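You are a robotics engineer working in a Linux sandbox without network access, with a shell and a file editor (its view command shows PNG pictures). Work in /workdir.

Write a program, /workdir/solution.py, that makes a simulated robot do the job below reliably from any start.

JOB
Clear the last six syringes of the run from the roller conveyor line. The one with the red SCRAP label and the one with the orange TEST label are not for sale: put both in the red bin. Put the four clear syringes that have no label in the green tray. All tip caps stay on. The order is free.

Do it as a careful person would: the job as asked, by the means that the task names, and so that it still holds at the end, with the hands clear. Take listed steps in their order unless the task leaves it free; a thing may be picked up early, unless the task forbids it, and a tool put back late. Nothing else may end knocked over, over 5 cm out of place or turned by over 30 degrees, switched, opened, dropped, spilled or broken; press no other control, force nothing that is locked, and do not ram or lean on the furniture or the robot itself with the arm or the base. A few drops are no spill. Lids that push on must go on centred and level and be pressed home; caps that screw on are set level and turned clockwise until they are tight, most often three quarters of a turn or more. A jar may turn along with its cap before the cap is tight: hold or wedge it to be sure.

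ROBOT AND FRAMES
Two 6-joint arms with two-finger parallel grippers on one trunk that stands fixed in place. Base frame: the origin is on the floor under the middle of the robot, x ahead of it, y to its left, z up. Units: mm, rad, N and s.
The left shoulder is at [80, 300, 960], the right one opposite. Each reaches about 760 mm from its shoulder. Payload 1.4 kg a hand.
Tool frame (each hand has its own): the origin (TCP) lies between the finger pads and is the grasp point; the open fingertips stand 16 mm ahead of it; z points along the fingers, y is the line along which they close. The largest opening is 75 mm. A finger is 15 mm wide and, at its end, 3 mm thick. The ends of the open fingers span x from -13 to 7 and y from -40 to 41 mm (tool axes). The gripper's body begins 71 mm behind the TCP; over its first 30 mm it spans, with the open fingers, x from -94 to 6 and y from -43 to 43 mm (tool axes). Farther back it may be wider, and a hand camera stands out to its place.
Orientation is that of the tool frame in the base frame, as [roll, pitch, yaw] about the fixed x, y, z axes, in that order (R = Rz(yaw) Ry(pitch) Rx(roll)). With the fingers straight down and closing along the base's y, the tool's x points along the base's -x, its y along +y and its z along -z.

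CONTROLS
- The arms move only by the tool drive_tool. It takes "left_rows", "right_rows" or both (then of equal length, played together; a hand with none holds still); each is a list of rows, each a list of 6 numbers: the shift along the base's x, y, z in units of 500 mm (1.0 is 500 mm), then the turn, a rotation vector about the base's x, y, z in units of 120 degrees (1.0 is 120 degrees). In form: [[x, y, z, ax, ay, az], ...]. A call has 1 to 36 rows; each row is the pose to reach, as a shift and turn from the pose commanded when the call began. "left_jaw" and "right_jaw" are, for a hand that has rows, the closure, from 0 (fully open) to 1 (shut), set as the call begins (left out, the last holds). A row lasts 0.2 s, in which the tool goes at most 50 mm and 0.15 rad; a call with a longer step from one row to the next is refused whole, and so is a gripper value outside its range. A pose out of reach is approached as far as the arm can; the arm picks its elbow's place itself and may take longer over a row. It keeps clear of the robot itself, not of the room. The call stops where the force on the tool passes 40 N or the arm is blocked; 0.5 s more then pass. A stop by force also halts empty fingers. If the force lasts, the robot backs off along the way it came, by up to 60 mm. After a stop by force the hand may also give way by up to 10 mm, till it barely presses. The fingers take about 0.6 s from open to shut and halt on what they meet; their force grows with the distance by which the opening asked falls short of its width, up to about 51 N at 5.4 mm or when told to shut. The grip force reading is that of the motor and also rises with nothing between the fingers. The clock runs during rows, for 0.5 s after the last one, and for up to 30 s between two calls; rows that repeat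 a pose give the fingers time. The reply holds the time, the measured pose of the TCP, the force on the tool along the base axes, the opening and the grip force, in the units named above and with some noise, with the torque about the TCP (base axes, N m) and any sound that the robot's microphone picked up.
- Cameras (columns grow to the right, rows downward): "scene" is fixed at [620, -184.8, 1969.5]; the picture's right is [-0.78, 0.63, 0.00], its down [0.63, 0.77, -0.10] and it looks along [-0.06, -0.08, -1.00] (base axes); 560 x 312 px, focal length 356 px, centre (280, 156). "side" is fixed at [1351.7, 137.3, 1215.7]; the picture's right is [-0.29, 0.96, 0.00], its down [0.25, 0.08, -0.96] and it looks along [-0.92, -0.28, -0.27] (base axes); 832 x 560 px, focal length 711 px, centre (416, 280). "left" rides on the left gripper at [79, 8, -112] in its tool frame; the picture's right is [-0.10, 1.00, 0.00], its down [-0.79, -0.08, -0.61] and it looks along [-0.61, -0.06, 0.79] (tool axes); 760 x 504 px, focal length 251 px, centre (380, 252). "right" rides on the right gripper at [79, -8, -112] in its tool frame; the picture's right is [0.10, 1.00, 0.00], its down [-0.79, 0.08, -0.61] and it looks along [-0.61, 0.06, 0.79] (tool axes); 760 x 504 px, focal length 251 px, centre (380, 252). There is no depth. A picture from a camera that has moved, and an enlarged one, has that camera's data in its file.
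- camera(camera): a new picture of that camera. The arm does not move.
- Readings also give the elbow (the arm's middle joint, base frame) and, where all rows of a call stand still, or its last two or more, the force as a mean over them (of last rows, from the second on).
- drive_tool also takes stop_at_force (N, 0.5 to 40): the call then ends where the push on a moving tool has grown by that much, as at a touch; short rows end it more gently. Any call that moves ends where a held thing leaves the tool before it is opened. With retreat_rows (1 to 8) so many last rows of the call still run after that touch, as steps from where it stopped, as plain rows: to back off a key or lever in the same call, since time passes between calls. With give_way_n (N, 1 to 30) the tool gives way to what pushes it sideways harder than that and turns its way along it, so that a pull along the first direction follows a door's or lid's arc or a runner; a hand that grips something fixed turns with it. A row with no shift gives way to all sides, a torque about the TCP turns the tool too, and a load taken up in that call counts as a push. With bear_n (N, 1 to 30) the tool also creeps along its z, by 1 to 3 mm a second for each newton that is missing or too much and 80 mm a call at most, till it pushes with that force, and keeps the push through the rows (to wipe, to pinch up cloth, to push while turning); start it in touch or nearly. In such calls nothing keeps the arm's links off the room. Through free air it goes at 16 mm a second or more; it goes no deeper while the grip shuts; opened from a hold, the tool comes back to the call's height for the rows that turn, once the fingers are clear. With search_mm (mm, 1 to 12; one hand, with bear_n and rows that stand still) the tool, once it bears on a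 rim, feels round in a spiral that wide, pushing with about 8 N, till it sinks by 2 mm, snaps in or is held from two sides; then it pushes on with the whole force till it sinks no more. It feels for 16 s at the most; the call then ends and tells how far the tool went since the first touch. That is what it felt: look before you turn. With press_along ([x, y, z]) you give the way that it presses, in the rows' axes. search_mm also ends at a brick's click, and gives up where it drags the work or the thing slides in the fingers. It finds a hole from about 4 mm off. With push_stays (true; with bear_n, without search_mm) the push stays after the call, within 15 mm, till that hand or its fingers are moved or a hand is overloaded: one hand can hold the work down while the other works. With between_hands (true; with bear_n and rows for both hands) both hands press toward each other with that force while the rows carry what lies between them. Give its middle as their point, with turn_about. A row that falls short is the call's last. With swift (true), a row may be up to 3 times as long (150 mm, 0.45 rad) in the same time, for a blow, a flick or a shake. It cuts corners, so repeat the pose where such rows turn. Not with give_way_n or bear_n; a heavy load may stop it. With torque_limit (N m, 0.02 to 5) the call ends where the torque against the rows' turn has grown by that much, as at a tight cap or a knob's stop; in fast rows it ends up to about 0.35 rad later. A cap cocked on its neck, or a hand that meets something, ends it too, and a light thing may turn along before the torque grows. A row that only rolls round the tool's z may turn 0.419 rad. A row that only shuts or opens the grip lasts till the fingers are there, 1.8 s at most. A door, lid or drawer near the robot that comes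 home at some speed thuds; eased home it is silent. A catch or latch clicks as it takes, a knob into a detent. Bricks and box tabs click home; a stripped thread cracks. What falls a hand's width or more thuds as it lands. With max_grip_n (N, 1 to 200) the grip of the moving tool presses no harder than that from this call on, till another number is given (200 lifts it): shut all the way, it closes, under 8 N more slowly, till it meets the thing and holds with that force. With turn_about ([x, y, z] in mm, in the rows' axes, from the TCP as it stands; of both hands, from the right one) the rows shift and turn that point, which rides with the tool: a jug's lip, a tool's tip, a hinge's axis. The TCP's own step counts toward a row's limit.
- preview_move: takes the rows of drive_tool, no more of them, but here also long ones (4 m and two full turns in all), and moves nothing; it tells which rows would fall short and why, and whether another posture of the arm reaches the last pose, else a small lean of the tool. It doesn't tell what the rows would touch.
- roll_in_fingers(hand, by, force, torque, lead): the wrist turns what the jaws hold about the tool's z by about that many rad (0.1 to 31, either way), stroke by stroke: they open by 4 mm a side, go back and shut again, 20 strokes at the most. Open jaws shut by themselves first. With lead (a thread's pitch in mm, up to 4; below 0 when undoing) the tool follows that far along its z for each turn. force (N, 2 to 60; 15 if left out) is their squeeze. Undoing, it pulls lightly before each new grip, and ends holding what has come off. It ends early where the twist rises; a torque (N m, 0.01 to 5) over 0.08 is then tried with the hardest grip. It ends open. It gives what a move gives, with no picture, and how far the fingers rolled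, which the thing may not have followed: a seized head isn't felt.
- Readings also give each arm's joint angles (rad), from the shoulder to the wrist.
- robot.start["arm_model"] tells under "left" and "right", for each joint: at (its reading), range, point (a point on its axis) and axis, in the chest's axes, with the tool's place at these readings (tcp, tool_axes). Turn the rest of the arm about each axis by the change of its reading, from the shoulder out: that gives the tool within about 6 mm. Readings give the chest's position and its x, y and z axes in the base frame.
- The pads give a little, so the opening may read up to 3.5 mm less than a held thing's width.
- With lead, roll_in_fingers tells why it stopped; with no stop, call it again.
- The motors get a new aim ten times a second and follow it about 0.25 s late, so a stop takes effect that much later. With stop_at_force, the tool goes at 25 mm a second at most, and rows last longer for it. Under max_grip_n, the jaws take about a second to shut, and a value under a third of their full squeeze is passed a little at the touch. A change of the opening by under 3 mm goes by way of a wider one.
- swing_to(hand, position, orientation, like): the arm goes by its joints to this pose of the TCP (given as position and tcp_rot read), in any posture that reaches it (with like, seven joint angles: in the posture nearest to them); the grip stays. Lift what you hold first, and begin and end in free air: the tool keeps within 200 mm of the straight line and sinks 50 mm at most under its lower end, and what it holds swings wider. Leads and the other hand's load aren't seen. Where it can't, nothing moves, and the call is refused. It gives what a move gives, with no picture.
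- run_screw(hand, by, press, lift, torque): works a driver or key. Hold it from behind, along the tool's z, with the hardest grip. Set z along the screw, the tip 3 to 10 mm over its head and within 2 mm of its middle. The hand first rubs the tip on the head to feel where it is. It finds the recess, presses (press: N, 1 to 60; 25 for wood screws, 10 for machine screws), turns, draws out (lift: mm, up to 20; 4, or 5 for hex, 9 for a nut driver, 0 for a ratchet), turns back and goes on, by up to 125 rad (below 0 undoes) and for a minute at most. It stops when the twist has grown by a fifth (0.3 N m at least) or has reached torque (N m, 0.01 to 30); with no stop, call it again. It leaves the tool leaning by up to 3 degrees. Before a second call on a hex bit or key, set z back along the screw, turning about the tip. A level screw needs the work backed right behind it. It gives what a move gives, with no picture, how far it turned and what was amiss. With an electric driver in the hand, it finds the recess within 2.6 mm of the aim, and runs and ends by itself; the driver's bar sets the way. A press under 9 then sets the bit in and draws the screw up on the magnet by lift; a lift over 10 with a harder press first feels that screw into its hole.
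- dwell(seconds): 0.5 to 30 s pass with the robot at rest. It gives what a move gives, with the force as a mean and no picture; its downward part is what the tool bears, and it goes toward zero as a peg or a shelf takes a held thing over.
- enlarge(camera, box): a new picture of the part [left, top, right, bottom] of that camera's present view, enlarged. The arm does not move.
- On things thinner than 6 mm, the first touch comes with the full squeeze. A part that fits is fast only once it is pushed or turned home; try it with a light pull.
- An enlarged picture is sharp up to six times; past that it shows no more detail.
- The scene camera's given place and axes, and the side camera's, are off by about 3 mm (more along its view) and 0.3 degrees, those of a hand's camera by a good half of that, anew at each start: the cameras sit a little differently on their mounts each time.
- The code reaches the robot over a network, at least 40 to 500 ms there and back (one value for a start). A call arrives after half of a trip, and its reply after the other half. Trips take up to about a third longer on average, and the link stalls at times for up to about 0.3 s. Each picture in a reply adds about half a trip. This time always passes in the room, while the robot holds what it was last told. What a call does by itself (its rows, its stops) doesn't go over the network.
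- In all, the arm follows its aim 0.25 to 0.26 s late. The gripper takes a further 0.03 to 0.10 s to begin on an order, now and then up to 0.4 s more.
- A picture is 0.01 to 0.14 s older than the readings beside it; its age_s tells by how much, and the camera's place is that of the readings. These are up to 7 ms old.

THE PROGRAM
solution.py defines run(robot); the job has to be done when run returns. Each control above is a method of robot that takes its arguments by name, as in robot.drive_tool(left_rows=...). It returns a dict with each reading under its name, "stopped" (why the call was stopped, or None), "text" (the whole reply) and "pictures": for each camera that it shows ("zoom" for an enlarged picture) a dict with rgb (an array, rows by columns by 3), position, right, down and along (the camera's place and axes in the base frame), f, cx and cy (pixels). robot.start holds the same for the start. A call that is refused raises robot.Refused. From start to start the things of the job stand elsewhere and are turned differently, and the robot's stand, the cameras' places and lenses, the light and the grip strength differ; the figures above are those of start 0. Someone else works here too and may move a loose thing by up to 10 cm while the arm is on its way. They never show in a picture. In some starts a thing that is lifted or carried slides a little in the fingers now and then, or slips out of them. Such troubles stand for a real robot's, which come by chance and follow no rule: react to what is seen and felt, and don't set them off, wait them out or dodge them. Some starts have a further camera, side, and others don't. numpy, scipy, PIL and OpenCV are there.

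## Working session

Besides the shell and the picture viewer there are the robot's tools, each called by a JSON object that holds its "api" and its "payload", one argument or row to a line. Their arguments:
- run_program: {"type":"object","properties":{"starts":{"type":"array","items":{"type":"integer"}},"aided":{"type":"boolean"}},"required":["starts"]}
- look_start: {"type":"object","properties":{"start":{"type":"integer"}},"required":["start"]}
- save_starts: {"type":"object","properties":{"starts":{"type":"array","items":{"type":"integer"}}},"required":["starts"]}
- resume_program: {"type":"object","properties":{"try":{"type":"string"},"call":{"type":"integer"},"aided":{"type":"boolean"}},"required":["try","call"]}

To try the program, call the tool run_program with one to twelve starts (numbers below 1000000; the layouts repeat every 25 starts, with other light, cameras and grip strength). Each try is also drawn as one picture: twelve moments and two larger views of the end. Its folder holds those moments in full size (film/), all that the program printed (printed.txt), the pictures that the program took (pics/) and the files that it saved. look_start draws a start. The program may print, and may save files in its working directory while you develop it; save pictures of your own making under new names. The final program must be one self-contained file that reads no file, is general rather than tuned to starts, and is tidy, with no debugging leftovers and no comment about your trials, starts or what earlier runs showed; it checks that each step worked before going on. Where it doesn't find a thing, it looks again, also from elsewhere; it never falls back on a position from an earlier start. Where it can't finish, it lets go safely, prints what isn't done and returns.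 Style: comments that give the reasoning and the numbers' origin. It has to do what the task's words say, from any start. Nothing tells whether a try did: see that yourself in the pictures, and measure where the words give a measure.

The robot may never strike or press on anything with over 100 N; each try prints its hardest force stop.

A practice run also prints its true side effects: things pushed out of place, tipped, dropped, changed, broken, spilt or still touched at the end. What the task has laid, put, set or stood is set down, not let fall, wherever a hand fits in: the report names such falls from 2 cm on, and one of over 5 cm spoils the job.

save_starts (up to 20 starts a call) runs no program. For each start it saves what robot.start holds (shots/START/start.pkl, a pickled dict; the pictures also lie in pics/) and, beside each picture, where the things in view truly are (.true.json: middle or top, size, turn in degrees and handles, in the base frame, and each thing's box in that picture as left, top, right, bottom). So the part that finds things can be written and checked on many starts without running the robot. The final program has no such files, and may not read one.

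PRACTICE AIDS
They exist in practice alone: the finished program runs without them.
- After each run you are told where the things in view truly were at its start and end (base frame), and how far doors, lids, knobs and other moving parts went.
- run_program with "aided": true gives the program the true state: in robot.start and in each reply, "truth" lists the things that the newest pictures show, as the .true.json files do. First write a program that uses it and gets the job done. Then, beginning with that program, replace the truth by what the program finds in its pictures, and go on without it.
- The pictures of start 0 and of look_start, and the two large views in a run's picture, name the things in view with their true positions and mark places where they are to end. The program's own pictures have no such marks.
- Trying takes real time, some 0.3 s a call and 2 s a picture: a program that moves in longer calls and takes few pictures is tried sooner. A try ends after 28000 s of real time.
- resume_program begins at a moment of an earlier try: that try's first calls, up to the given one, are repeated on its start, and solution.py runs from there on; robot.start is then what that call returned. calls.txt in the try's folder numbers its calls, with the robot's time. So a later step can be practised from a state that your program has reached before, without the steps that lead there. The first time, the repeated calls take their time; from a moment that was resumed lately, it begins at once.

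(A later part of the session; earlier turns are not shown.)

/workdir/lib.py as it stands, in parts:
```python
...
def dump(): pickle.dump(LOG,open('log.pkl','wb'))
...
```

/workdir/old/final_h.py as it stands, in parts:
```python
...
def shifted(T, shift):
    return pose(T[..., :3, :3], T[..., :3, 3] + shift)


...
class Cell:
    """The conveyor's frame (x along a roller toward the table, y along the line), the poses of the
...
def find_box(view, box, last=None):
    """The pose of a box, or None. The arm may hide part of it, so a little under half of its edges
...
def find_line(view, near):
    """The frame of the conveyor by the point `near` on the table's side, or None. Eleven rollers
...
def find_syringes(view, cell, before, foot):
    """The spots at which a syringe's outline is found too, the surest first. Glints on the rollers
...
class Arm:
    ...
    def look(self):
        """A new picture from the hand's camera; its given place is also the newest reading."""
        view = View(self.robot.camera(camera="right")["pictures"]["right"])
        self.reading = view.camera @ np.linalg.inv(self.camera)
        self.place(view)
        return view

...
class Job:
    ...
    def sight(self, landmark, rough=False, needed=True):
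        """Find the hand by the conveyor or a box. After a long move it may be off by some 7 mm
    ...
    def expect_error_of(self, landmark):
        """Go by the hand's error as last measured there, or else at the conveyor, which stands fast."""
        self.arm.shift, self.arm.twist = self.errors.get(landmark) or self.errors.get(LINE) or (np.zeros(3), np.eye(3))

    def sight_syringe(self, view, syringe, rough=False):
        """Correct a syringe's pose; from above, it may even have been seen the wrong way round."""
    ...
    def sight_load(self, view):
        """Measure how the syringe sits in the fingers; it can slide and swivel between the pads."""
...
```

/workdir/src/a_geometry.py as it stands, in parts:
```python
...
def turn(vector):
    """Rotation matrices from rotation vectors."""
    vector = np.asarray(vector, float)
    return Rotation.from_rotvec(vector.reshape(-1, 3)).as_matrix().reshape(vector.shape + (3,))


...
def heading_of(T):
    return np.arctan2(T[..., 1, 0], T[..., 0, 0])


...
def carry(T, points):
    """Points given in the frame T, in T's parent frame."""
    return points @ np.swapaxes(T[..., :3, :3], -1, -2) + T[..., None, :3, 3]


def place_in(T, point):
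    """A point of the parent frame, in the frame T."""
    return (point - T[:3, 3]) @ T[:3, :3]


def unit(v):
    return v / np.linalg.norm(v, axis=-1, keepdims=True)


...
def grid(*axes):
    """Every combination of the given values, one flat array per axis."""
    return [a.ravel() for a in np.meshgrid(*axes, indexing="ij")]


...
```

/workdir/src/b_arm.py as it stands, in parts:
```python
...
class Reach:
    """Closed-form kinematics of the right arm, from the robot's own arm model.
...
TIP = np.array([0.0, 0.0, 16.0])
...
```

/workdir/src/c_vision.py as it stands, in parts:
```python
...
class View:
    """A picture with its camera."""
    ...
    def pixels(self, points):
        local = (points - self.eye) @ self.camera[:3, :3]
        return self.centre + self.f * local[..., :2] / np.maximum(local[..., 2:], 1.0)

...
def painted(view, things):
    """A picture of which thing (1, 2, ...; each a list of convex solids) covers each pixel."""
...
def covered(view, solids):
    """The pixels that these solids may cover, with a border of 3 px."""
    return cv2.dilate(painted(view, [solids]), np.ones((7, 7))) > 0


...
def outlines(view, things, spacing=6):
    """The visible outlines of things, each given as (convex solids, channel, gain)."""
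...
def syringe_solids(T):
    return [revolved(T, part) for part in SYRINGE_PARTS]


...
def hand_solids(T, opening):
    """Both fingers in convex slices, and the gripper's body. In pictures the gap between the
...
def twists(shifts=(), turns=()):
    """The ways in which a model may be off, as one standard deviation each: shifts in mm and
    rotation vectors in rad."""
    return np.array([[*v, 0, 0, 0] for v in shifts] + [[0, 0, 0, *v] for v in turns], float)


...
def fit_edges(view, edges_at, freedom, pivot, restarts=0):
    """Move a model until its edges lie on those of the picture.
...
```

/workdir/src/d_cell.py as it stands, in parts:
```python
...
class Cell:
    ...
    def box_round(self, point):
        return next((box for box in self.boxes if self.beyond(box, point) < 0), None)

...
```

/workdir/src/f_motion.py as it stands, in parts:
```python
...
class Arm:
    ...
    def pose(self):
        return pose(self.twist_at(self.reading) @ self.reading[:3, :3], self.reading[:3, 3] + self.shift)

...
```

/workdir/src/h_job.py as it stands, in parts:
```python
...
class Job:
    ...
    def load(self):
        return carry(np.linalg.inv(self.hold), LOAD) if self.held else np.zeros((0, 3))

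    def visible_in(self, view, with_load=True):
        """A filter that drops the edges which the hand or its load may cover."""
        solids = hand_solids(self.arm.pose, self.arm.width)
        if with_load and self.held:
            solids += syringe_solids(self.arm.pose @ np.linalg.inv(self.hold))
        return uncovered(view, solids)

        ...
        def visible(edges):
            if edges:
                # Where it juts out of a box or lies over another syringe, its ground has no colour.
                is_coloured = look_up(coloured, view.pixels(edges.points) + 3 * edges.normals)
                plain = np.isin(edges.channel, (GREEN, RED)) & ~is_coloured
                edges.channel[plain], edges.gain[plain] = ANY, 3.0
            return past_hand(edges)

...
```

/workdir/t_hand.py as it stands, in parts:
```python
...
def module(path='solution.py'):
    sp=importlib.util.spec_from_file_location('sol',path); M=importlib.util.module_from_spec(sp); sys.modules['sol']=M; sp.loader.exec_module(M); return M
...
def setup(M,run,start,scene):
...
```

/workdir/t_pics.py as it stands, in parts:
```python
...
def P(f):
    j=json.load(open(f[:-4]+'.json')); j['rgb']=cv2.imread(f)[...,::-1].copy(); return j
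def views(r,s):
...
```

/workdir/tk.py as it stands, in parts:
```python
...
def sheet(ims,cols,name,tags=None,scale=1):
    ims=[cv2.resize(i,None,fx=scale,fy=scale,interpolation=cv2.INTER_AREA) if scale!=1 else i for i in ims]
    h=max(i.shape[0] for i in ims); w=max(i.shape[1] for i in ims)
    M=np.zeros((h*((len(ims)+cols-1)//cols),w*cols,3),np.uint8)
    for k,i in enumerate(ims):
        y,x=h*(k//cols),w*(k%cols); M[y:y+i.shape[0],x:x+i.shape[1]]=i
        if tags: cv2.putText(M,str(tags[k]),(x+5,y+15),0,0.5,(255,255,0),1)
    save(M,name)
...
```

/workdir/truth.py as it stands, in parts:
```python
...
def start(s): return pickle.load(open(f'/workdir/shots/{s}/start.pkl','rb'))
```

View /workdir/view/a.png

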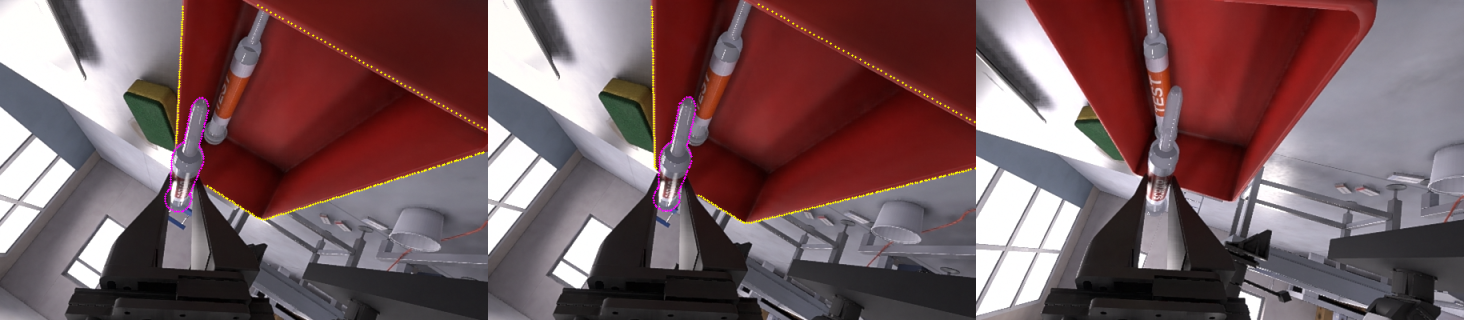

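```bash
cd /workdir && python - <<'E'
from t_hand import *
M=module()
for sc in (198,238,263):
    job,r=setup(M,62,435514,sc); c=job.cell
    print(sc,c.boxes[M.BIN][:2,3].round(1),np.degrees(M.heading_of(c.boxes[M.BIN])).round(1),[(M.place_in(c.boxes[M.BIN],s.pose[:3,3]).round(0).tolist(),round(np.degrees(M.heading_of(np.linalg.inv(c.boxes[M.BIN])@s.pose)))) for s in c.syringes if c.box_round(s.pose[:3,3]) is M.BIN])
print(M.BIN_SIZE)
E
sed -n '/^def spots_in/,/^def choose_grasp/p' src/g_plan.py | head -110; grep -n '^def ' src/g_plan.py; sed -n '/    def lower/,/    def rise/p' src/f_motion.py
```

```text
198 [ 603.2 -135.5] 90.6 [([6.0, -44.0, 13.0], 179)]
238 [ 603.2 -135.5] 90.6 [([8.0, -38.0, 13.0], 179)]
263 [ 603.2 -135.5] 90.6 [([5.0, 9.0, 13.0], 175), ([8.0, -46.0, 13.0], 178)]
(185.0, 125.0, 75.0)
def spots_in(cell, box, foot):
    """Poses in which a syringe may be laid into a box, and what each costs. The side away from
    the arm's foot is filled first, so that the leaning hand need not reach over the others. The
    bin's walls are high, so there it keeps 8 mm off them, for the error of the hand and the hold."""
    T = cell.boxes[box]
    if box is TRAY:
        # The outer lanes are aimed at 2 mm inward, to give the flange as much room as the barrel.
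        x, y, heading = grid([0], [-1.5 * LANE + 2, -0.5 * LANE, 0.5 * LANE, 1.5 * LANE - 2], [0, np.pi])
    else:
        x, y, heading, flip = grid([-5, 0, 5], np.arange(-37.5, 38, 7.5), np.arange(-30, 31, 6) * DEG, [0, np.pi])
        heading = heading + flip
    spots = level(x, y, WALL + LYING, heading)
    room = np.array(box.size[:2]) / 2 - WALL - abs(carry(spots, LOAD)[..., :2]).max(1)
    fits = room.min(1) > (8 if box is BIN else 0)
    spots, room = T @ spots[fits], room[fits]
    cost = 30 * cell.crowd(spots, 0.6 * LANE) - 0.03 * np.linalg.norm(spots[:, :3, 3] - foot, axis=1)
    if box is BIN:
        cost += 0.7 * np.maximum(14 - room, 0).sum(1) + 10 * abs(np.sin(heading_of(spots) - heading_of(T)))
    return spots, cost - cost.min()


def free_valleys(cell, foot):
    """Poses in which a syringe may be laid back on the rollers, and what each costs: best are
    those a little over half the arm's reach away, where any grasp can be made. In places,
    brackets beside the rollers would hold the flange up, so a valley in which a syringe is known
    to seat is worth being 150 mm off that distance."""
    valley, backward = grid(np.arange(-12, 12) + 0.5, [0, 1])
    # Laid backward, it rests its flange on the rail.
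    spots = cell.line @ level(0, valley * PITCH, VALLEY_Z - ROLLER_Z + 6 * backward, np.pi * backward)
    far = abs(np.linalg.norm(spots[:, :3, 3] - foot, axis=1) - 500)
    untried = ~np.isin(valley, cell.seats)
    return spots, 200 * cell.crowd(spots, 1.5 * PITCH) + 25 * backward + 0.1 * far + 15 * untried


def pinches(facing, along, pitch, depth):
    """Tool poses in the frame of a syringe, with the fingertips' lowest corner `depth` mm below
    its axis and `along` mm from its middle."""
    R = tool_turn(facing, pitch, 0)
    corner = TIP + np.multiply.outer(-np.sign(pitch), [FINGER_FRONT[-1], 0, 0])
    return pose(R, np.stack(np.broadcast_arrays(along, 0, -depth), -1) - np.einsum("nij,nj->ni", R, corner))


def rolled(syringes, holds, rolls):
    """Tool poses for every syringe pose, hold and roll about the syringe's axis, in that order."""
    return syringes[:, None, None] @ pose(about(0, rolls), np.zeros(3)) @ holds[:, None]


def reach_cost(arm, tools, rise):
    """Small for poses that are well within reach, also `rise` mm higher; infinite out of reach."""
    slack = np.minimum(*(arm.reach.slack(arm.as_read(shifted(tools, up * UP))) for up in (0, rise)))
    return np.where(slack > 4, 0.5 * np.maximum(SLACK + 6 - slack, 0) + 40 / np.maximum(slack, 4), np.inf)


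def clearance(tools, opening, blocks, at_tips):
    """How far tool poses must rise for the hand to be clear, by `at_tips` mm at the fingertips.
    The tool's turn is known to a few degrees, so the margin grows with the distance from them."""
    points = hand_points(opening)
    margin = at_tips + 0.06 * np.linalg.norm(points - TIP, axis=1)
    return np.concatenate([lift_needed(carry(part, points), margin, blocks)
                           for part in np.array_split(tools, len(tools) // 2000 + 1)])


def releases(arm, cell, place, holds, near=None):
    """For each hold, the best way to lay its syringe down at a place: its cost and the tool pose.
    The cost is mostly the height in mm from which the syringe has to be let go; if the hand is
    already there, the way from its pose `near` counts too."""
    spots, spot_cost = free_valleys(cell, arm.reach.foot) if place is LINE else spots_in(cell, place, arm.reach.foot)
    rolls = np.arange(-48, 49, 6) * DEG
    tools = rolled(spots, holds, rolls)
    cost = np.zeros(tools.shape[:3]) + spot_cost[:, None, None] + 6 * rolls ** 2
    if near is not None:
        cost += 0.05 * np.linalg.norm(tools[..., :2, 3] - near[:2, 3], axis=-1)
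        cost += 4 * np.linalg.norm(tools[..., :3, :3] - near[:3, :3], axis=(-2, -1))
    blocks = cell.blocks()
    lift = np.full(cost.shape, 2.0)
    if place is not LINE:
        lift[:] = lift_needed(carry(spots, LOAD), 2.0, blocks)[:, None, None]
    # Only the promising poses are worth the test of the whole hand. By that test the fingertips
    # stay over the tray's ribs, since a lane has little room for them to open.
    rough = cost + lift + reach_cost(arm, tools, 2 * TRAVEL_GAP)
    fair = rough < rough.min((0, 2), keepdims=True) + LONGEST_FALL
    lift[fair] = np.maximum(lift[fair], clearance(tools[fair], LET_GO_OPENING, blocks, 3.5))
    tools = shifted(tools, lift[..., None] * UP)
    cost[fair] += reach_cost(arm, tools[fair], 2 * TRAVEL_GAP)
    # Falls beyond 14 mm count threefold, to stay under 2 cm in spite of the arm's error.
    cost = np.where(fair & (lift < LONGEST_FALL), cost + lift + 2 * np.maximum(lift - 14, 0), np.inf)
    if place is TRAY:
        # The hand's camera has to see the tray past the bin, which may stand right beside it.
        eyes = (tools[fair] @ arm.camera)[:, :3, 3]
        sight_lines = np.linspace(eyes, (eyes + cell.boxes[TRAY][:3, 3]) / 2, 6, axis=1)
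        cost[fair] += 0.5 * np.maximum(lift_needed(sight_lines, 15.0, [box_block(cell.boxes[BIN], BIN_SIZE)]), 0)
    choices = []
    for hold in range(len(holds)):
        spot, roll = np.unravel_index(cost[:, hold].argmin(), cost[:, hold].shape)
        choices.append((cost[spot, hold, roll], tools[spot, hold, roll]))
    return choices


def choose_grasp(arm, cell, syringe, pinch):
39:def spots_in(cell, box, foot):
60:def free_valleys(cell, foot):
73:def pinches(facing, along, pitch, depth):
81:def rolled(syringes, holds, rolls):
86:def reach_cost(arm, tools, rise):
92:def clearance(tools, opening, blocks, at_tips):
101:def releases(arm, cell, place, holds, near=None):
137:def choose_grasp(arm, cell, syringe, pinch):
    def lower(self, T):
        """Down to a pose; tells whether it got there. The joints are soft, so a collision shows
        as a lag long before the force reading tells; short steps keep it to a few newtons. A step
        nearly doubles where the shoulder sticks, so the last is the shortest."""
        top = self.pose[2, 3] - T[2, 3]
        for height in [*np.linspace(top, min(top, 6), int(abs(top - 6) / 13) + 2)[1:], 0]:
            if height < top - 6 and self.pose[2, 3] < T[2, 3] + height + 3:
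                continue
            # A joint that merely sticks comes along at the second attempt.
            for _ in range(2):
                self.creep(T, height)
                note("down", (self.pose[:3, 3] - T[:3, 3] - height * UP).round(1))  # DEV
                if self.pose[2, 3] < T[2, 3] + height + 6:
                    break
            else:
                return False
        return True

    def rise(self, height):
```

```bash
cd /workdir && nproc; python - <<'E'
import glob,os,re
S=[int(re.search(r'start(\d+)',d).group(1)) for r in (60,61,62,53,54,55,57) for d in sorted(glob.glob('runs/%03d_start*'%r))]
S=[s for s in S if not os.path.exists('shots/%d/start.pkl'%s)]
for i in range(0,len(S),20): print(S[i:i+20])
E
df -h /workdir | tail -1
```

```text
2
[157792, 162150, 196313, 205308, 253482, 488101, 567972, 618556, 708163, 724688, 758200, 785113, 187987, 419626, 46686, 505803, 511377, 514506, 733259, 803205]
[806808, 893879, 976207, 235438, 442819, 522571, 537349, 67965, 714497, 714841, 735767, 874170, 939743, 126997, 167762, 195845, 220525, 442681, 508701, 520932]
[60184, 886288, 962339, 963890, 994086, 232404, 305649, 410668, 437117, 488641, 660548, 661178, 674908, 687552, 747960, 802730, 939694, 110190, 276439, 295942]
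[406919, 42379, 438743, 557481, 730249, 732528, 754087, 815921, 931696, 129682, 275526, 294088, 302166, 434123, 556752, 559530, 674785, 79511, 837400, 860983]
[961097]
/dev/vda        252G   21G   61G  26% /
```

```bash
cd /workdir && python - <<'E'
from t_hand import *
M=module()
for f in sorted(glob.glob('shots/*/start.pkl'))[::7][:9]:
    st=pickle.load(open(f,'rb')); v=M.View(st['pictures']['right'])
    T=M.pose(M.Rotation.from_euler('xyz',st['right_tcp_rot']).as_matrix(),st['right_position'])
    C=np.linalg.inv(T)@v.camera; print(f,C[:3,3].round(1),C[:3,2].round(3),M.Reach(st).foot.round())
E
```

```text
shots/0/start.pkl [  79.1   -8.2 -112.5] [-0.609  0.06   0.791] [  60. -300.  919.]
shots/15/start.pkl [  79.1   -8.2 -112.3] [-0.61   0.059  0.79 ] [  60. -300.  919.]
shots/21/start.pkl [  78.8   -7.5 -112.7] [-0.609  0.059  0.791] [  60. -300.  919.]
shots/457598/start.pkl [  79.    -7.9 -112.3] [-0.61  0.06  0.79] [  60. -300.  919.]
shots/700003/start.pkl [  79.1   -7.8 -112.1] [-0.609  0.06   0.791] [  60. -300.  919.]
shots/700010/start.pkl [  78.8   -7.9 -112.4] [-0.61  0.06  0.79] [  60. -300.  919.]
shots/700017/start.pkl [  79.    -7.6 -112.4] [-0.608  0.058  0.792] [  60. -300.  919.]
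```

```bash
cd /workdir && cat > t_loadset.py <<'E'
"collect (pictures, hold) of every carry in final-build tries"
import os
os.environ['OMP_NUM_THREADS']=os.environ['OPENBLAS_NUM_THREADS']='1'
from t_hand import *
import re
from multiprocessing import Pool
cv2.setNumThreads(1)
M=module('old/final_h.py'); BASE=pickle.load(open('shots/0/start.pkl','rb'))
def job_for(M,d):
    class R:
        Refused=RuntimeError
        def camera(self,camera): return {'pictures':{'right':t_pics.P(d+'/pics/%03d_right.png'%self.n)}}
    r=R(); v0=M.View(BASE['pictures']['right'])
    T0=M.pose(M.Rotation.from_euler('xyz',BASE['right_tcp_rot']).as_matrix(),BASE['right_position'])
    p=t_pics.P(d+'/pics/000_right.png'); T=M.View(p).camera@np.linalg.inv(v0.camera)@T0
    r.start=dict(BASE,pictures={'right':p},right_position=T[:3,3],right_tcp_rot=M.Rotation.from_matrix(T[:3,:3]).as_euler('xyz'))
    return M.Job(r),r
def one(d):
    run,start=re.search(r'(\d+)_start(\d+)',d).groups()
    job,r=job_for(M,d); arm=job.arm; foot=arm.reach.foot
    pics=[os.path.basename(f) for f in sorted(glob.glob(d+'/pics/*.png')) if re.search('(scene|right).png',f) and '/000_' not in f]
    drives=[]; k=0
    for l in open(d+'/calls.txt'):
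        w=l.split()[-1]
        if w=='camera': drives.append(k); k=0
        elif w=='drive_tool': k+=1
    if len(drives)!=len(pics): return []
    seg={}; 
    for p,k in zip(pics,drives):
        if 'scene' in p: cur=seg[int(p[:3])]=[]
        else: cur.append((int(p[:3]),k))
    out=[]; line=None; known={}
    for name,v in t_pics.views(run,start):
        S=seg[int(name[:3])]; v.__class__=M.View
        i=next((i for i,(n,k) in enumerate(S) if i>=2 and k>=3),None)
        if line is None:
            T=M.find_box(v,M.TRAY)
            if T is None: continue
            line=M.find_line(v,(T[:3,3]+foot)/2); known={b:M.find_box(v,b) for b in (M.TRAY,M.BIN)}
        if i is None or len(S)<i+3: continue
        try:
            c=job.cell=M.Cell(line); c.boxes=dict(known); job.held=None; job.errors={}; job.expect_error_of(M.LINE)
            r.n=S[i-1][0]; arm.width=32; view=job.sight(M.LINE,rough=True,needed=False)
            c.syringes=M.find_syringes(v,c,None,foot); view=job.sight(M.LINE,rough=True)
            s=min(c.syringes,key=lambda s:np.linalg.norm(s.pose[:3,3]-arm.pose[:3,3])); job.sight_syringe(view,s,True)
            drop=arm.pose[2,3]+(arm.pose[:3,:3]@M.TIP)[2]-s.pose[2,3]
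            local=np.linalg.inv(M.shifted(arm.pose,-(drop+2)*M.UP))@s.pose
            pinched=local[:3,3]+local[:3,0]*M.place_in(local,M.TIP)[0]
            job.held,job.hold=s,np.linalg.inv(M.shifted(local,[0,-pinched[1],0])); arm.width=17
            r.n=S[i][0]; job.sight_load(arm.look()); job.sight_load(arm.look())
            out.append((d,[n for n,k in S[i:]],job.hold,s.labelled))
        except M.Trouble as t: pass
    return out
if __name__=='__main__':
    D=[d for r in sys.argv[2:] for d in sorted(glob.glob('runs/%03d_start*'%int(r)))]
    with Pool(2) as p: R=sum(p.map(one,D,1),[])
    pickle.dump(R,open(sys.argv[1],'wb')); print(len(D),len(R),sum(len(x[1]) for x in R))
E
time python t_loadset.py view/loads1.pkl 60 61 62
```

```text
36 211 638
real	5m33.966s
user	10m26.357s
sys	0m19.407s
```

```bash
cd /workdir && cat > t_load2.py <<'E'
from t_loadset import *
DEG=M.DEG
def fitter(job,view,hold):
    tool=job.arm.pose; visible=job.visible_in(view,with_load=False)
    believed,pinched=tool@np.linalg.inv(hold),M.carry(tool,M.TIP[None])[0]
    along,across,upward=believed[:3,0],tool[:3,1],believed[:3,2]
    freedom=M.twists([2*along,.7*upward,.2*across],[1.5*DEG*across,DEG*upward])
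    def start(slide,swivel,yaw):
        R=M.turn((swivel*across+yaw*upward)*DEG); return M.pose(R,pinched-R@pinched)@M.shifted(believed,slide*along)
    def fit_from(slide,swivel,yaw):
        T=start(slide,swivel,yaw)
        fit=M.fit_edges(view,lambda move:visible(M.outlines(view,[(M.syringe_solids(move@T),M.ANY,3.5)],3)),freedom,pinched)
        return fit.support,fit.weakest,np.linalg.inv(fit.move@T)@tool,np.hypot(slide,swivel)
    return start,fit_from
def off(h,g):
    E=np.array([[-75,0,0],[75,0,0.]]); return np.linalg.norm(M.carry(np.linalg.inv(h),E)-M.carry(np.linalg.inv(g),E),axis=1).max()
JOBS={}
def two(x):
    d,ns,hold,lab=x
    if d not in JOBS: JOBS.clear(); JOBS[d]=job_for(M,d)
    job,r=JOBS[d]; job.arm.width=17; out=[]
    for n in ns:
        r.n=n; v=job.arm.look(); start,ff=fitter(job,v,hold); s,w,h,_=ff(0,0,0)
        row=[d[5:],n,lab,s,w,off(h,hold),None]
        if s<.75:
            F=list(map(ff,*M.grid(np.arange(-18,19,9),np.arange(-18,19,6),[-4,0,4])))
            row[-1]=[(f[0],f[1],off(f[2],hold),f[3]) for f in F]
        out.append(row)
    return out
if __name__=='__main__':
    X=pickle.load(open('view/loads1.pkl','rb'))
    with Pool(2) as p: R=sum(p.map(two,X,6),[])
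    pickle.dump(R,open('view/loads1_fit.pkl','wb'))
    A=np.array([r[3:6] for r in R]); print(len(A)); print(np.percentile(A,[0,1,5,25,50,95,99,100],axis=0).round(2))
    for r in R:
        if r[-1]:
            b=max(r[-1],key=lambda f:f[0]-.003*f[3]); print(r[0],r[1],r[2],np.round(r[3:6],2),np.round(b,2))
E
time python t_load2.py
```

```text
638
[[0.   0.   0.  ]
 [0.6  0.16 0.1 ]
 [0.73 0.21 0.26]
 [0.82 0.6  0.66]
 [0.9  0.78 1.17]
 [0.99 0.98 4.06]
 [1.   1.   5.97]
 [1.   1.   9.36]]
060_start162150 70 False [0.64 0.55 2.76] [0.7  0.63 7.71 9.  ]
060_start162150 144 False [0.68 0.57 1.6 ] [0.81 0.75 7.48 9.  ]
060_start196313 30 False [0.62 0.45 3.19] [0.72 0.5  8.71 9.  ]
060_start196313 106 False [0.5  0.37 2.83] [0.7  0.61 5.93 0.  ]
060_start196313 110 False [0. 0. 0.] [ 0.83  0.65 23.99 20.12]
060_start196313 288 False [0.74 0.63 2.57] [0.85 0.78 9.1  9.  ]
060_start205308 180 False [0.74 0.5  0.56] [ 0.84  0.8   9.74 10.82]
060_start205308 185 False [0.73 0.59 1.4 ] [ 0.9   0.49 11.36 10.82]
060_start488101 30 True [0.68 0.16 1.68] [0.9  0.87 8.54 6.  ]
060_start567972 71 False [0.73 0.66 2.57] [ 0.79  0.33 13.11 10.82]
060_start708163 26 False [0.74 0.69 0.88] [0.86 0.79 5.77 6.  ]
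060_start708163 30 False [0.7  0.24 4.86] [0.89 0.9  6.85 6.  ]
060_start708163 104 False [0.71 0.29 1.75] [0.87 0.66 8.48 9.  ]
060_start724688 27 False [0.67 0.24 0.74] [ 0.81  0.61 10.05  9.  ]
060_start758200 27 False [0.67 0.35 6.65] [0.79 0.75 8.23 6.  ]
060_start758200 106 False [0.73 0.65 0.8 ] [0.87 0.89 7.31 9.  ]
060_start758200 145 True [0.66 0.16 2.13] [ 0.76  0.3  13.22 10.82]
060_start758200 148 True [0.69 0.16 2.23] [ 0.8   0.3  11.68 10.82]
060_start758200 215 False [0.72 0.31 0.97] [ 0.86  0.87 12.31 10.82]
060_start758200 282 True [0.71 0.31 0.19] [0.75 0.38 0.88 0.  ]
060_start758200 286 True [0.71 0.23 4.77] [0.77 0.65 8.43 6.  ]
060_start758200 290 True [0.73 0.17 2.21] [ 0.89  0.59 14.01 10.82]
060_start785113 26 False [0.61 0.24 0.41] [ 0.74  0.55 11.88 10.82]
060_start785113 104 False [0.71 0.49 3.46] [ 0.78  0.73  9.51 10.82]
061_start419626 31 False [0.74 0.27 2.17] [0.83 0.42 3.28 0.  ]
061_start505803 74 False [0.74 0.27 3.8 ] [0.84 0.32 9.03 9.  ]
061_start505803 77 False [0.72 0.37 3.04] [0.81 0.69 7.74 9.  ]
061_start733259 28 False [0.73 0.32 3.09] [0.79 0.33 7.7  9.  ]
061_start733259 142 False [0.74 0.58 3.11] [0.86 0.57 7.08 9.  ]
061_start803205 31 False [0.74 0.26 1.64] [0.76 0.29 0.78 0.  ]
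061_start806808 32 False [0.69 0.3  2.58] [0.78 0.3  9.53 9.  ]
061_start806808 187 False [0.73 0.17 0.59] [0.92 0.84 6.94 6.  ]
061_start951085 180 False [0.71 0.52 2.84] [ 0.88  0.43 26.92 15.  ]
061_start951085 295 False [0.73 0.72 6.44] [ 0.9   0.63 33.   18.  ]
062_start235438 30 False [0.6  0.2  2.18] [0.7  0.67 5.83 6.  ]
062_start235438 69 False [0.71 0.27 1.32] [0.77 0.59 8.4  9.  ]
062_start235438 111 False [0.54 0.31 1.27] [0.66 0.36 5.99 0.  ]
062_start235438 114 False [0.37 0.19 9.36] [ 0.72  0.73 30.   25.46]
062_start442819 73 False [0.75 0.29 2.88] [ 0.87  0.75 27.09 15.  ]
062_start457598 28 False [0.59 0.26 3.76] [ 0.84  0.65 14.58 10.82]
062_start457598 147 False [0.59 0.53 6.56] [ 0.88  0.81 17.7  15.  ]
062_start537349 73 False [0.69 0.21 1.89] [ 0.83  0.75 28.24 15.  ]
062_start537349 110 False [0.73 0.18 2.34] [0.8  0.54 6.42 6.  ]
062_start537349 114 False [0.74 0.17 0.78] [ 0.83  0.77  9.95 10.82]
062_start537349 182 False [0.72 0.49 2.88] [0.85 0.35 8.4  9.  ]
062_start735767 32 False [0.74 0.28 1.39] [0.74 0.28 1.39 0.  ]
062_start735767 70 True [0.75 0.18 2.74] [ 0.97  0.94 11.51 10.82]
062_start735767 112 False [0.71 0.2  1.35] [0.79 0.67 7.52 6.  ]
062_start735767 116 False [0.71 0.21 0.65] [0.85 0.49 7.82 6.  ]
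062_start735767 185 False [0.75 0.26 2.23] [0.92 0.77 8.5  6.  ]
real	1m7.856s
user	2m3.979s
sys	0m2.632s
```

```bash
cd /workdir && cat > t_load3.py <<'E'
from t_load2 import *
def feat(v,axis):
    g=np.log(cv2.GaussianBlur(v.rgb.astype(np.float32).mean(2),(0,0),1.2)+20)
    gy,gx=np.gradient(g); return gx*axis[0]+gy*axis[1],gx*axis[1]-gy*axis[0]
def mask(job,v,hold):
    T=job.arm.pose@np.linalg.inv(hold)
    m=M.covered(v,M.syringe_solids(T))&~M.covered(v,M.hand_solids(job.arm.pose,17))
    m=M.painted(v,[M.syringe_solids(T),M.hand_solids(job.arm.pose,17)])==1
    p=v.pixels(M.carry(T,np.array([[-60,0,0],[0,0,0.]])))
    return cv2.erode(m.astype(np.uint8),np.ones((5,5)))>0,M.unit(p[1]-p[0])
def sim(a,b,m,axis):
    A,B=feat(a,axis),feat(b,axis); t=lambda x:np.tanh(x[m]*40)
    return [np.corrcoef(t(A[k]),t(B[k]))[0,1] for k in (0,1)]
if __name__=='__main__':
    X=pickle.load(open('view/loads1.pkl','rb')); same=[];diff=[]; 
    from itertools import groupby
    for d,G in groupby(X,lambda x:x[0]):
        G=list(G); job,r=job_for(M,d); job.arm.width=17; V={}
        for _,ns,hold,lab in G:
            for n in ns: r.n=n; V[n]=job.arm.look()
        for _,ns,hold,lab in G:
            r.n=ns[0]; v=job.arm.look(); m,ax=mask(job,v,hold)
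            for n in ns[1:]: same.append((d[5:],ns[0],n,m.sum(),*sim(v,V[n],m,ax)))
            for _,ns2,h2,l2 in G:
                if l2==lab and 0<off(hold,h2)<35: diff.append((off(hold,h2),*sim(v,V[ns2[1]],m,ax)))
    S=np.array([s[3:] for s in same]); D=np.array(diff)
    print(len(S)); print(np.percentile(S,[0,1,5,25,50,95],axis=0).round(2))
    for lo,hi in ((0,3),(3,6),(6,10),(10,20),(20,35)):
        k=(D[:,0]>=lo)&(D[:,0]<hi); print(lo,hi,k.sum(),np.percentile(D[k,1],[5,50,95,100]).round(2),np.percentile(D[k,2],[5,50,95,100]).round(2))
    for s in same:
        if (s[0][9:],s[2]) in {('196313',110),('951085',180),('951085',295),('235438',114),('442819',73),('457598',147),('537349',73)} or s[4]<.2: print(s[:4],np.round(s[4:],2))
E
time python t_load3.py
```

```text
427
[[ 880.     -0.48   -0.32]
 [1403.     -0.34   -0.21]
 [1603.7    -0.24   -0.02]
 [2819.     -0.02    0.19]
 [3459.      0.17    0.32]
 [6865.5     0.83    0.78]]
0 3 66 [-0.1   0.09  0.39  0.81] [-0.02  0.35  0.62  0.78]
3 6 48 [-0.21  0.06  0.38  0.83] [-0.07  0.19  0.57  0.88]
6 10 76 [-0.15  0.03  0.28  0.45] [-0.06  0.21  0.45  0.58]
10 20 176 [-0.19 -0.02  0.18  0.35] [-0.11  0.19  0.44  0.55]
20 35 82 [-0.12  0.04  0.23  0.28] [-0.11  0.14  0.4   0.61]
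('060_start157792', 23, 29, np.int64(3094)) [0.07 0.24]
('060_start157792', 23, 32, np.int64(3094)) [0.08 0.25]
('060_start157792', 66, 72, np.int64(2093)) [-0.37 -0.02]
('060_start157792', 66, 75, np.int64(2093)) [-0.33  0.05]
('060_start157792', 103, 108, np.int64(2299)) [-0.06  0.24]
('060_start157792', 103, 112, np.int64(2299)) [-0.08  0.3 ]
('060_start157792', 139, 144, np.int64(3080)) [-0.02  0.31]
('060_start157792', 139, 147, np.int64(3080)) [0.06 0.38]
('060_start157792', 173, 178, np.int64(3005)) [0.02 0.31]
('060_start157792', 173, 181, np.int64(3005)) [0.1  0.33]
('060_start162150', 66, 70, np.int64(1578)) [0.16 0.57]
('060_start162150', 102, 107, np.int64(1403)) [0.17 0.5 ]
('060_start162150', 139, 144, np.int64(1521)) [0.14 0.4 ]
('060_start162150', 139, 147, np.int64(1521)) [0.08 0.53]
('060_start196313', 26, 30, np.int64(1562)) [-0.2   0.05]
('060_start196313', 26, 33, np.int64(1562)) [-0.09  0.12]
('060_start196313', 64, 68, np.int64(2190)) [-0.11  0.01]
('060_start196313', 64, 72, np.int64(2190)) [-0.08  0.03]
('060_start196313', 101, 106, np.int64(880)) [-0.16 -0.14]
('060_start196313', 101, 110, np.int64(880)) [-0.05 -0.06]
('060_start196313', 284, 288, np.int64(1818)) [-0.24  0.17]
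('060_start196313', 284, 291, np.int64(1818)) [-0.22  0.19]
('060_start205308', 24, 33, np.int64(3574)) [0.16 0.12]
('060_start205308', 106, 112, np.int64(3824)) [0.17 0.29]
('060_start205308', 106, 115, np.int64(3824)) [0.16 0.48]
('060_start205308', 144, 149, np.int64(3316)) [0.07 0.43]
('060_start205308', 144, 152, np.int64(3316)) [0.11 0.51]
('060_start205308', 180, 185, np.int64(3165)) [0.04 0.34]
('060_start205308', 180, 188, np.int64(3165)) [0.14 0.42]
('060_start253482', 65, 71, np.int64(2931)) [-0.09  0.12]
('060_start253482', 65, 74, np.int64(2931)) [-0.11  0.17]
('060_start253482', 102, 107, np.int64(5094)) [-0.07  0.37]
('060_start253482', 102, 111, np.int64(5094)) [-0.06  0.42]
('060_start253482', 138, 143, np.int64(5270)) [-0.02  0.46]
('060_start253482', 138, 146, np.int64(5270)) [-0.01  0.53]
('060_start253482', 171, 176, np.int64(5190)) [-0.03  0.4 ]
('060_start253482', 171, 179, np.int64(5190)) [0.01 0.44]
('060_start488101', 68, 74, np.int64(2787)) [-0.11  0.1 ]
('060_start488101', 68, 77, np.int64(2787)) [0.08 0.14]
('060_start567972', 23, 29, np.int64(5528)) [0.18 0.22]
('060_start567972', 23, 32, np.int64(5528)) [0.18 0.2 ]
('060_start708163', 26, 30, np.int64(1542)) [-0.26  0.09]
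('060_start708163', 26, 33, np.int64(1542)) [-0.19  0.18]
('060_start708163', 62, 66, np.int64(1781)) [-0.26  0.05]
('060_start708163', 62, 70, np.int64(1781)) [-0.22  0.06]
('060_start708163', 98, 104, np.int64(2466)) [-0.2   0.12]
('060_start708163', 98, 107, np.int64(2466)) [-0.12  0.16]
('060_start708163', 276, 280, np.int64(1488)) [-0.48  0.06]
('060_start708163', 276, 283, np.int64(1488)) [-0.37  0.07]
('060_start724688', 23, 27, np.int64(1526)) [-0.29 -0.12]
('060_start724688', 23, 31, np.int64(1526)) [-0.11  0.  ]
('060_start724688', 61, 65, np.int64(2425)) [-0.22 -0.13]
('060_start724688', 61, 69, np.int64(2425)) [-0.13 -0.09]
('060_start724688', 212, 217, np.int64(2738)) [0.06 0.03]
('060_start724688', 212, 220, np.int64(2738)) [0.09 0.03]
('060_start758200', 23, 27, np.int64(1631)) [0.06 0.45]
('060_start758200', 23, 31, np.int64(1631)) [-0.05  0.51]
('060_start758200', 62, 66, np.int64(1644)) [-0.04  0.41]
('060_start758200', 62, 70, np.int64(1644)) [0.   0.48]
('060_start758200', 100, 106, np.int64(1663)) [-0.02  0.37]
('060_start758200', 100, 109, np.int64(1663)) [-0.03  0.35]
('060_start758200', 215, 220, np.int64(2072)) [0.06 0.47]
('060_start758200', 215, 223, np.int64(2072)) [0.15 0.48]
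('060_start785113', 22, 26, np.int64(1560)) [0.14 0.42]
('061_start187987', 25, 30, np.int64(2442)) [0.11 0.42]
('061_start187987', 25, 34, np.int64(2442)) [-0.04  0.35]
('061_start187987', 111, 116, np.int64(3340)) [0.1  0.45]
('061_start187987', 148, 153, np.int64(2915)) [0.1  0.48]
('061_start187987', 148, 156, np.int64(2915)) [0.13 0.5 ]
('061_start187987', 184, 189, np.int64(3349)) [0.07 0.41]
('061_start187987', 184, 192, np.int64(3349)) [0.1  0.48]
('061_start419626', 23, 28, np.int64(3444)) [0.07 0.28]
('061_start419626', 23, 31, np.int64(3444)) [0.16 0.33]
('061_start419626', 60, 66, np.int64(1976)) [0.03 0.14]
('061_start419626', 60, 69, np.int64(1976)) [0.11 0.19]
('061_start419626', 139, 144, np.int64(3920)) [0.13 0.29]
('061_start505803', 23, 29, np.int64(2354)) [-0.   0.2]
('061_start505803', 23, 32, np.int64(2354)) [0.04 0.23]
('061_start505803', 68, 74, np.int64(3459)) [-0.34 -0.13]
('061_start505803', 68, 77, np.int64(3459)) [-0.31 -0.1 ]
('061_start505803', 106, 111, np.int64(4535)) [-0.16  0.18]
('061_start505803', 106, 115, np.int64(4535)) [-0.08  0.32]
('061_start505803', 142, 147, np.int64(3067)) [-0.26  0.12]
('061_start505803', 142, 150, np.int64(3067)) [-0.28  0.1 ]
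('061_start505803', 177, 182, np.int64(4727)) [-0.16  0.14]
('061_start505803', 177, 185, np.int64(4727)) [-0.18  0.23]
('061_start505803', 212, 217, np.int64(2988)) [-0.01  0.2 ]
('061_start505803', 212, 220, np.int64(2988)) [-0.01  0.24]
('061_start514506', 136, 141, np.int64(6502)) [0.09 0.08]
('061_start514506', 136, 144, np.int64(6502)) [0.11 0.09]
('061_start733259', 22, 28, np.int64(2431)) [-0.17  0.09]
('061_start733259', 22, 31, np.int64(2431)) [-0.16  0.07]
('061_start733259', 102, 107, np.int64(3099)) [-0.15  0.32]
('061_start733259', 102, 111, np.int64(3099)) [-0.    0.34]
('061_start733259', 137, 142, np.int64(4671)) [-0.02  0.22]
('061_start733259', 137, 145, np.int64(4671)) [0.03 0.27]
('061_start733259', 174, 179, np.int64(4751)) [-0.04  0.46]
('061_start733259', 174, 182, np.int64(4751)) [-0.07  0.45]
('061_start803205', 26, 31, np.int64(3170)) [0.04 0.22]
('061_start803205', 26, 35, np.int64(3170)) [0.04 0.23]
('061_start803205', 68, 74, np.int64(2819)) [0.17 0.28]
('061_start803205', 68, 77, np.int64(2819)) [0.18 0.28]
('061_start803205', 113, 118, np.int64(4641)) [0.09 0.4 ]
('061_start803205', 151, 156, np.int64(4540)) [0.13 0.36]
('061_start803205', 186, 191, np.int64(4804)) [0.11 0.4 ]
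('061_start803205', 222, 227, np.int64(3172)) [0.18 0.29]
('061_start803205', 222, 230, np.int64(3172)) [0.18 0.3 ]
('061_start806808', 24, 29, np.int64(3492)) [-0.17 -0.12]
('061_start806808', 24, 32, np.int64(3492)) [-0.13 -0.05]
('061_start806808', 62, 68, np.int64(2139)) [0.14 0.23]
('061_start806808', 62, 71, np.int64(2139)) [0.16 0.25]
('061_start806808', 106, 111, np.int64(3851)) [-0.13  0.19]
('061_start806808', 106, 115, np.int64(3851)) [0.   0.22]
('061_start806808', 144, 149, np.int64(3818)) [-0.11  0.12]
('061_start806808', 144, 152, np.int64(3818)) [-0.05  0.13]
('061_start806808', 179, 184, np.int64(3296)) [-0.15  0.11]
('061_start806808', 179, 187, np.int64(3296)) [-0.    0.18]
('061_start806808', 214, 219, np.int64(3028)) [0.16 0.27]
('061_start806808', 214, 222, np.int64(3028)) [0.17 0.27]
('061_start893879', 24, 29, np.int64(3559)) [0.15 0.23]
('061_start893879', 24, 33, np.int64(3559)) [0.15 0.24]
('061_start893879', 64, 70, np.int64(2168)) [-0.45 -0.32]
('061_start893879', 64, 73, np.int64(2168)) [-0.27 -0.25]
('061_start893879', 64, 77, np.int64(2168)) [-0.3  -0.21]
('061_start893879', 112, 117, np.int64(4569)) [0.14 0.26]
('061_start893879', 112, 121, np.int64(4569)) [0.09 0.31]
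('061_start893879', 149, 154, np.int64(3671)) [-0.02  0.26]
('061_start893879', 149, 157, np.int64(3671)) [0.05 0.25]
('061_start893879', 183, 188, np.int64(3264)) [0.15 0.31]
('061_start893879', 183, 191, np.int64(3264)) [0.15 0.33]
('061_start893879', 250, 254, np.int64(2516)) [-0.19 -0.17]
('061_start893879', 250, 258, np.int64(2516)) [-0.15 -0.11]
('061_start951085', 23, 32, np.int64(3172)) [0.08 0.22]
('061_start951085', 66, 72, np.int64(8087)) [-0.29  0.01]
('061_start951085', 66, 75, np.int64(8087)) [-0.16  0.08]
('061_start951085', 104, 110, np.int64(6518)) [-0.11  0.05]
('061_start951085', 104, 113, np.int64(6518)) [-0.11  0.1 ]
('061_start951085', 175, 180, np.int64(8124)) [ 0.02 -0.01]
('061_start951085', 175, 184, np.int64(8124)) [0.05 0.06]
('061_start951085', 175, 187, np.int64(8124)) [ 0.04 -0.01]
('061_start951085', 175, 190, np.int64(8124)) [0.05 0.07]
('061_start951085', 216, 224, np.int64(5616)) [0.19 0.26]
('061_start951085', 291, 295, np.int64(8038)) [-0.01  0.1 ]
('061_start951085', 291, 298, np.int64(8038)) [0.   0.17]
('062_start235438', 26, 30, np.int64(1592)) [-0.2   0.09]
('062_start235438', 26, 33, np.int64(1592)) [-0.11  0.18]
('062_start235438', 65, 69, np.int64(2423)) [-0.11  0.03]
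('062_start235438', 65, 73, np.int64(2423)) [-0.11  0.06]
('062_start235438', 105, 111, np.int64(926)) [-0.22  0.06]
('062_start235438', 105, 114, np.int64(926)) [-0.11  0.17]
('062_start235438', 290, 294, np.int64(1640)) [-0.16  0.31]
('062_start235438', 290, 297, np.int64(1640)) [-0.08  0.3 ]
('062_start435514', 23, 29, np.int64(2642)) [0.2  0.08]
('062_start435514', 23, 32, np.int64(2642)) [0.15 0.09]
('062_start435514', 23, 36, np.int64(2642)) [0.15 0.09]
('062_start435514', 71, 76, np.int64(3497)) [-0.06  0.07]
('062_start435514', 71, 80, np.int64(3497)) [-0.    0.13]
('062_start435514', 108, 113, np.int64(3835)) [0.16 0.32]
('062_start435514', 108, 117, np.int64(3835)) [0.13 0.45]
('062_start435514', 146, 151, np.int64(3807)) [0.08 0.33]
('062_start435514', 146, 154, np.int64(3807)) [0.14 0.46]
('062_start435514', 181, 186, np.int64(2740)) [0.02 0.27]
('062_start435514', 181, 189, np.int64(2740)) [0.02 0.29]
('062_start442819', 23, 29, np.int64(3043)) [0.19 0.28]
('062_start442819', 23, 32, np.int64(3043)) [0.15 0.29]
('062_start442819', 67, 73, np.int64(3669)) [-0.13  0.07]
('062_start442819', 67, 76, np.int64(3669)) [-0.11  0.08]
('062_start442819', 106, 111, np.int64(3315)) [-0.1   0.17]
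('062_start442819', 106, 115, np.int64(3315)) [0.05 0.3 ]
('062_start442819', 145, 150, np.int64(2624)) [-0.09  0.17]
('062_start442819', 145, 153, np.int64(2624)) [-0.09  0.26]
('062_start442819', 180, 185, np.int64(3263)) [-0.    0.21]
('062_start442819', 180, 188, np.int64(3263)) [0.07 0.25]
('062_start442819', 216, 224, np.int64(4746)) [0.17 0.31]
('062_start457598', 101, 107, np.int64(2144)) [-0.02  0.06]
('062_start457598', 101, 110, np.int64(2144)) [-0.07  0.08]
('062_start457598', 143, 147, np.int64(5562)) [0.73 0.48]
('062_start457598', 251, 257, np.int64(3066)) [ 0.16 -0.02]
('062_start457598', 251, 260, np.int64(3066)) [ 0.19 -0.02]
('062_start522571', 24, 29, np.int64(2113)) [-0.08 -0.07]
('062_start522571', 24, 33, np.int64(2113)) [-0.05  0.02]
('062_start522571', 66, 72, np.int64(3330)) [-0.13  0.16]
('062_start522571', 66, 75, np.int64(3330)) [0.14 0.27]
('062_start522571', 102, 107, np.int64(3875)) [0.2  0.34]
('062_start522571', 138, 143, np.int64(3633)) [0.17 0.37]
('062_start522571', 138, 146, np.int64(3633)) [0.15 0.45]
('062_start522571', 208, 213, np.int64(3155)) [0.16 0.23]
('062_start522571', 208, 216, np.int64(3155)) [0.12 0.23]
('062_start537349', 23, 29, np.int64(2733)) [0.15 0.37]
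('062_start537349', 23, 32, np.int64(2733)) [0.18 0.38]
('062_start537349', 67, 73, np.int64(3682)) [-0.04  0.15]
('062_start537349', 67, 76, np.int64(3682)) [-0.05  0.15]
('062_start537349', 105, 110, np.int64(3441)) [-0.04  0.19]
('062_start537349', 105, 114, np.int64(3441)) [0.04 0.27]
('062_start537349', 142, 147, np.int64(2998)) [-0.14  0.07]
('062_start537349', 142, 150, np.int64(2998)) [-0.11  0.21]
('062_start537349', 177, 182, np.int64(3279)) [-0.08  0.3 ]
('062_start537349', 177, 185, np.int64(3279)) [-0.05  0.34]
('062_start67965', 23, 29, np.int64(3800)) [-0.3   0.19]
('062_start67965', 23, 32, np.int64(3800)) [-0.32  0.24]
('062_start67965', 106, 112, np.int64(4372)) [-0.16  0.37]
('062_start67965', 106, 115, np.int64(4372)) [-0.1   0.42]
('062_start67965', 144, 149, np.int64(4151)) [-0.32  0.12]
('062_start67965', 144, 152, np.int64(4151)) [-0.29  0.05]
('062_start67965', 180, 185, np.int64(3713)) [-0.25  0.19]
('062_start67965', 180, 188, np.int64(3713)) [-0.27  0.19]
('062_start714841', 68, 74, np.int64(3584)) [0.15 0.27]
('062_start714841', 68, 77, np.int64(3584)) [0.14 0.41]
('062_start714841', 140, 145, np.int64(3444)) [0.1 0.3]
('062_start714841', 140, 148, np.int64(3444)) [0.11 0.48]
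('062_start714841', 174, 179, np.int64(3664)) [0.16 0.24]
('062_start714841', 174, 182, np.int64(3664)) [0.2  0.35]
('062_start874170', 23, 29, np.int64(2440)) [0.04 0.31]
('062_start874170', 23, 32, np.int64(2440)) [0.03 0.33]
('062_start874170', 67, 73, np.int64(3192)) [-0.16 -0.02]
('062_start874170', 67, 76, np.int64(3192)) [-0.06  0.06]
('062_start874170', 144, 149, np.int64(5922)) [0.08 0.  ]
('062_start874170', 144, 152, np.int64(5922)) [0.03 0.18]
('062_start874170', 213, 218, np.int64(3214)) [0.18 0.27]
('062_start874170', 213, 221, np.int64(3214)) [0.19 0.28]
('062_start939743', 23, 29, np.int64(2615)) [-0.17  0.22]
('062_start939743', 23, 32, np.int64(2615)) [-0.23  0.19]
('062_start939743', 60, 66, np.int64(2696)) [0.06 0.19]
('062_start939743', 60, 69, np.int64(2696)) [0.07 0.22]
('062_start939743', 102, 107, np.int64(3264)) [-0.01  0.37]
('062_start939743', 102, 111, np.int64(3264)) [0.04 0.48]
('062_start939743', 138, 143, np.int64(3227)) [-0.29  0.14]
('062_start939743', 138, 146, np.int64(3227)) [-0.2   0.13]
('062_start939743', 173, 178, np.int64(3191)) [-0.07  0.4 ]
('062_start939743', 173, 181, np.int64(3191)) [-0.1   0.43]
('062_start939743', 208, 216, np.int64(3170)) [0.12 0.39]
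real	0m33.142s
user	0m32.041s
sys	0m0.891s
```

```bash
cd /workdir && cat > t_load4.py <<'E'
from t_load2 import *
X=pickle.load(open('view/loads1.pkl','rb')); ims=[]
for s,n in [('196313',110),('951085',295),('235438',114),('442819',73),('457598',147),('537349',73)]:
    d,ns,hold,lab=next(x for x in X if x[0].endswith(s) and n in x[1])
    job,r=job_for(M,d); job.arm.width=17
    for k in (ns[0],n):
        r.n=k; v=job.arm.look(); im=cv2.resize(v.rgb,None,fx=1.3,fy=1.3,interpolation=cv2.INTER_CUBIC); H=[(hold,(0,255,0))]
        if k==n:
            start,ff=fitter(job,v,hold); b=max(map(ff,*M.grid(np.arange(-18,19,9),np.arange(-18,19,6),[-4,0,4])),key=lambda f:f[0]-.003*f[3]); H.append((b[2],(255,0,255)))
        for h,c in H:
            e=M.outlines(v,[(M.syringe_solids(job.arm.pose@np.linalg.inv(h)),M.ANY,1)],7)
            for p in v.pixels(e.points)*1.3: cv2.circle(im,tuple(np.int32(p.round())),1,c,-1)
        ims.append(im[20:440,385:615])
sheet(ims,6,'a')
E
python t_load4.py
```

```text
(no output)
```

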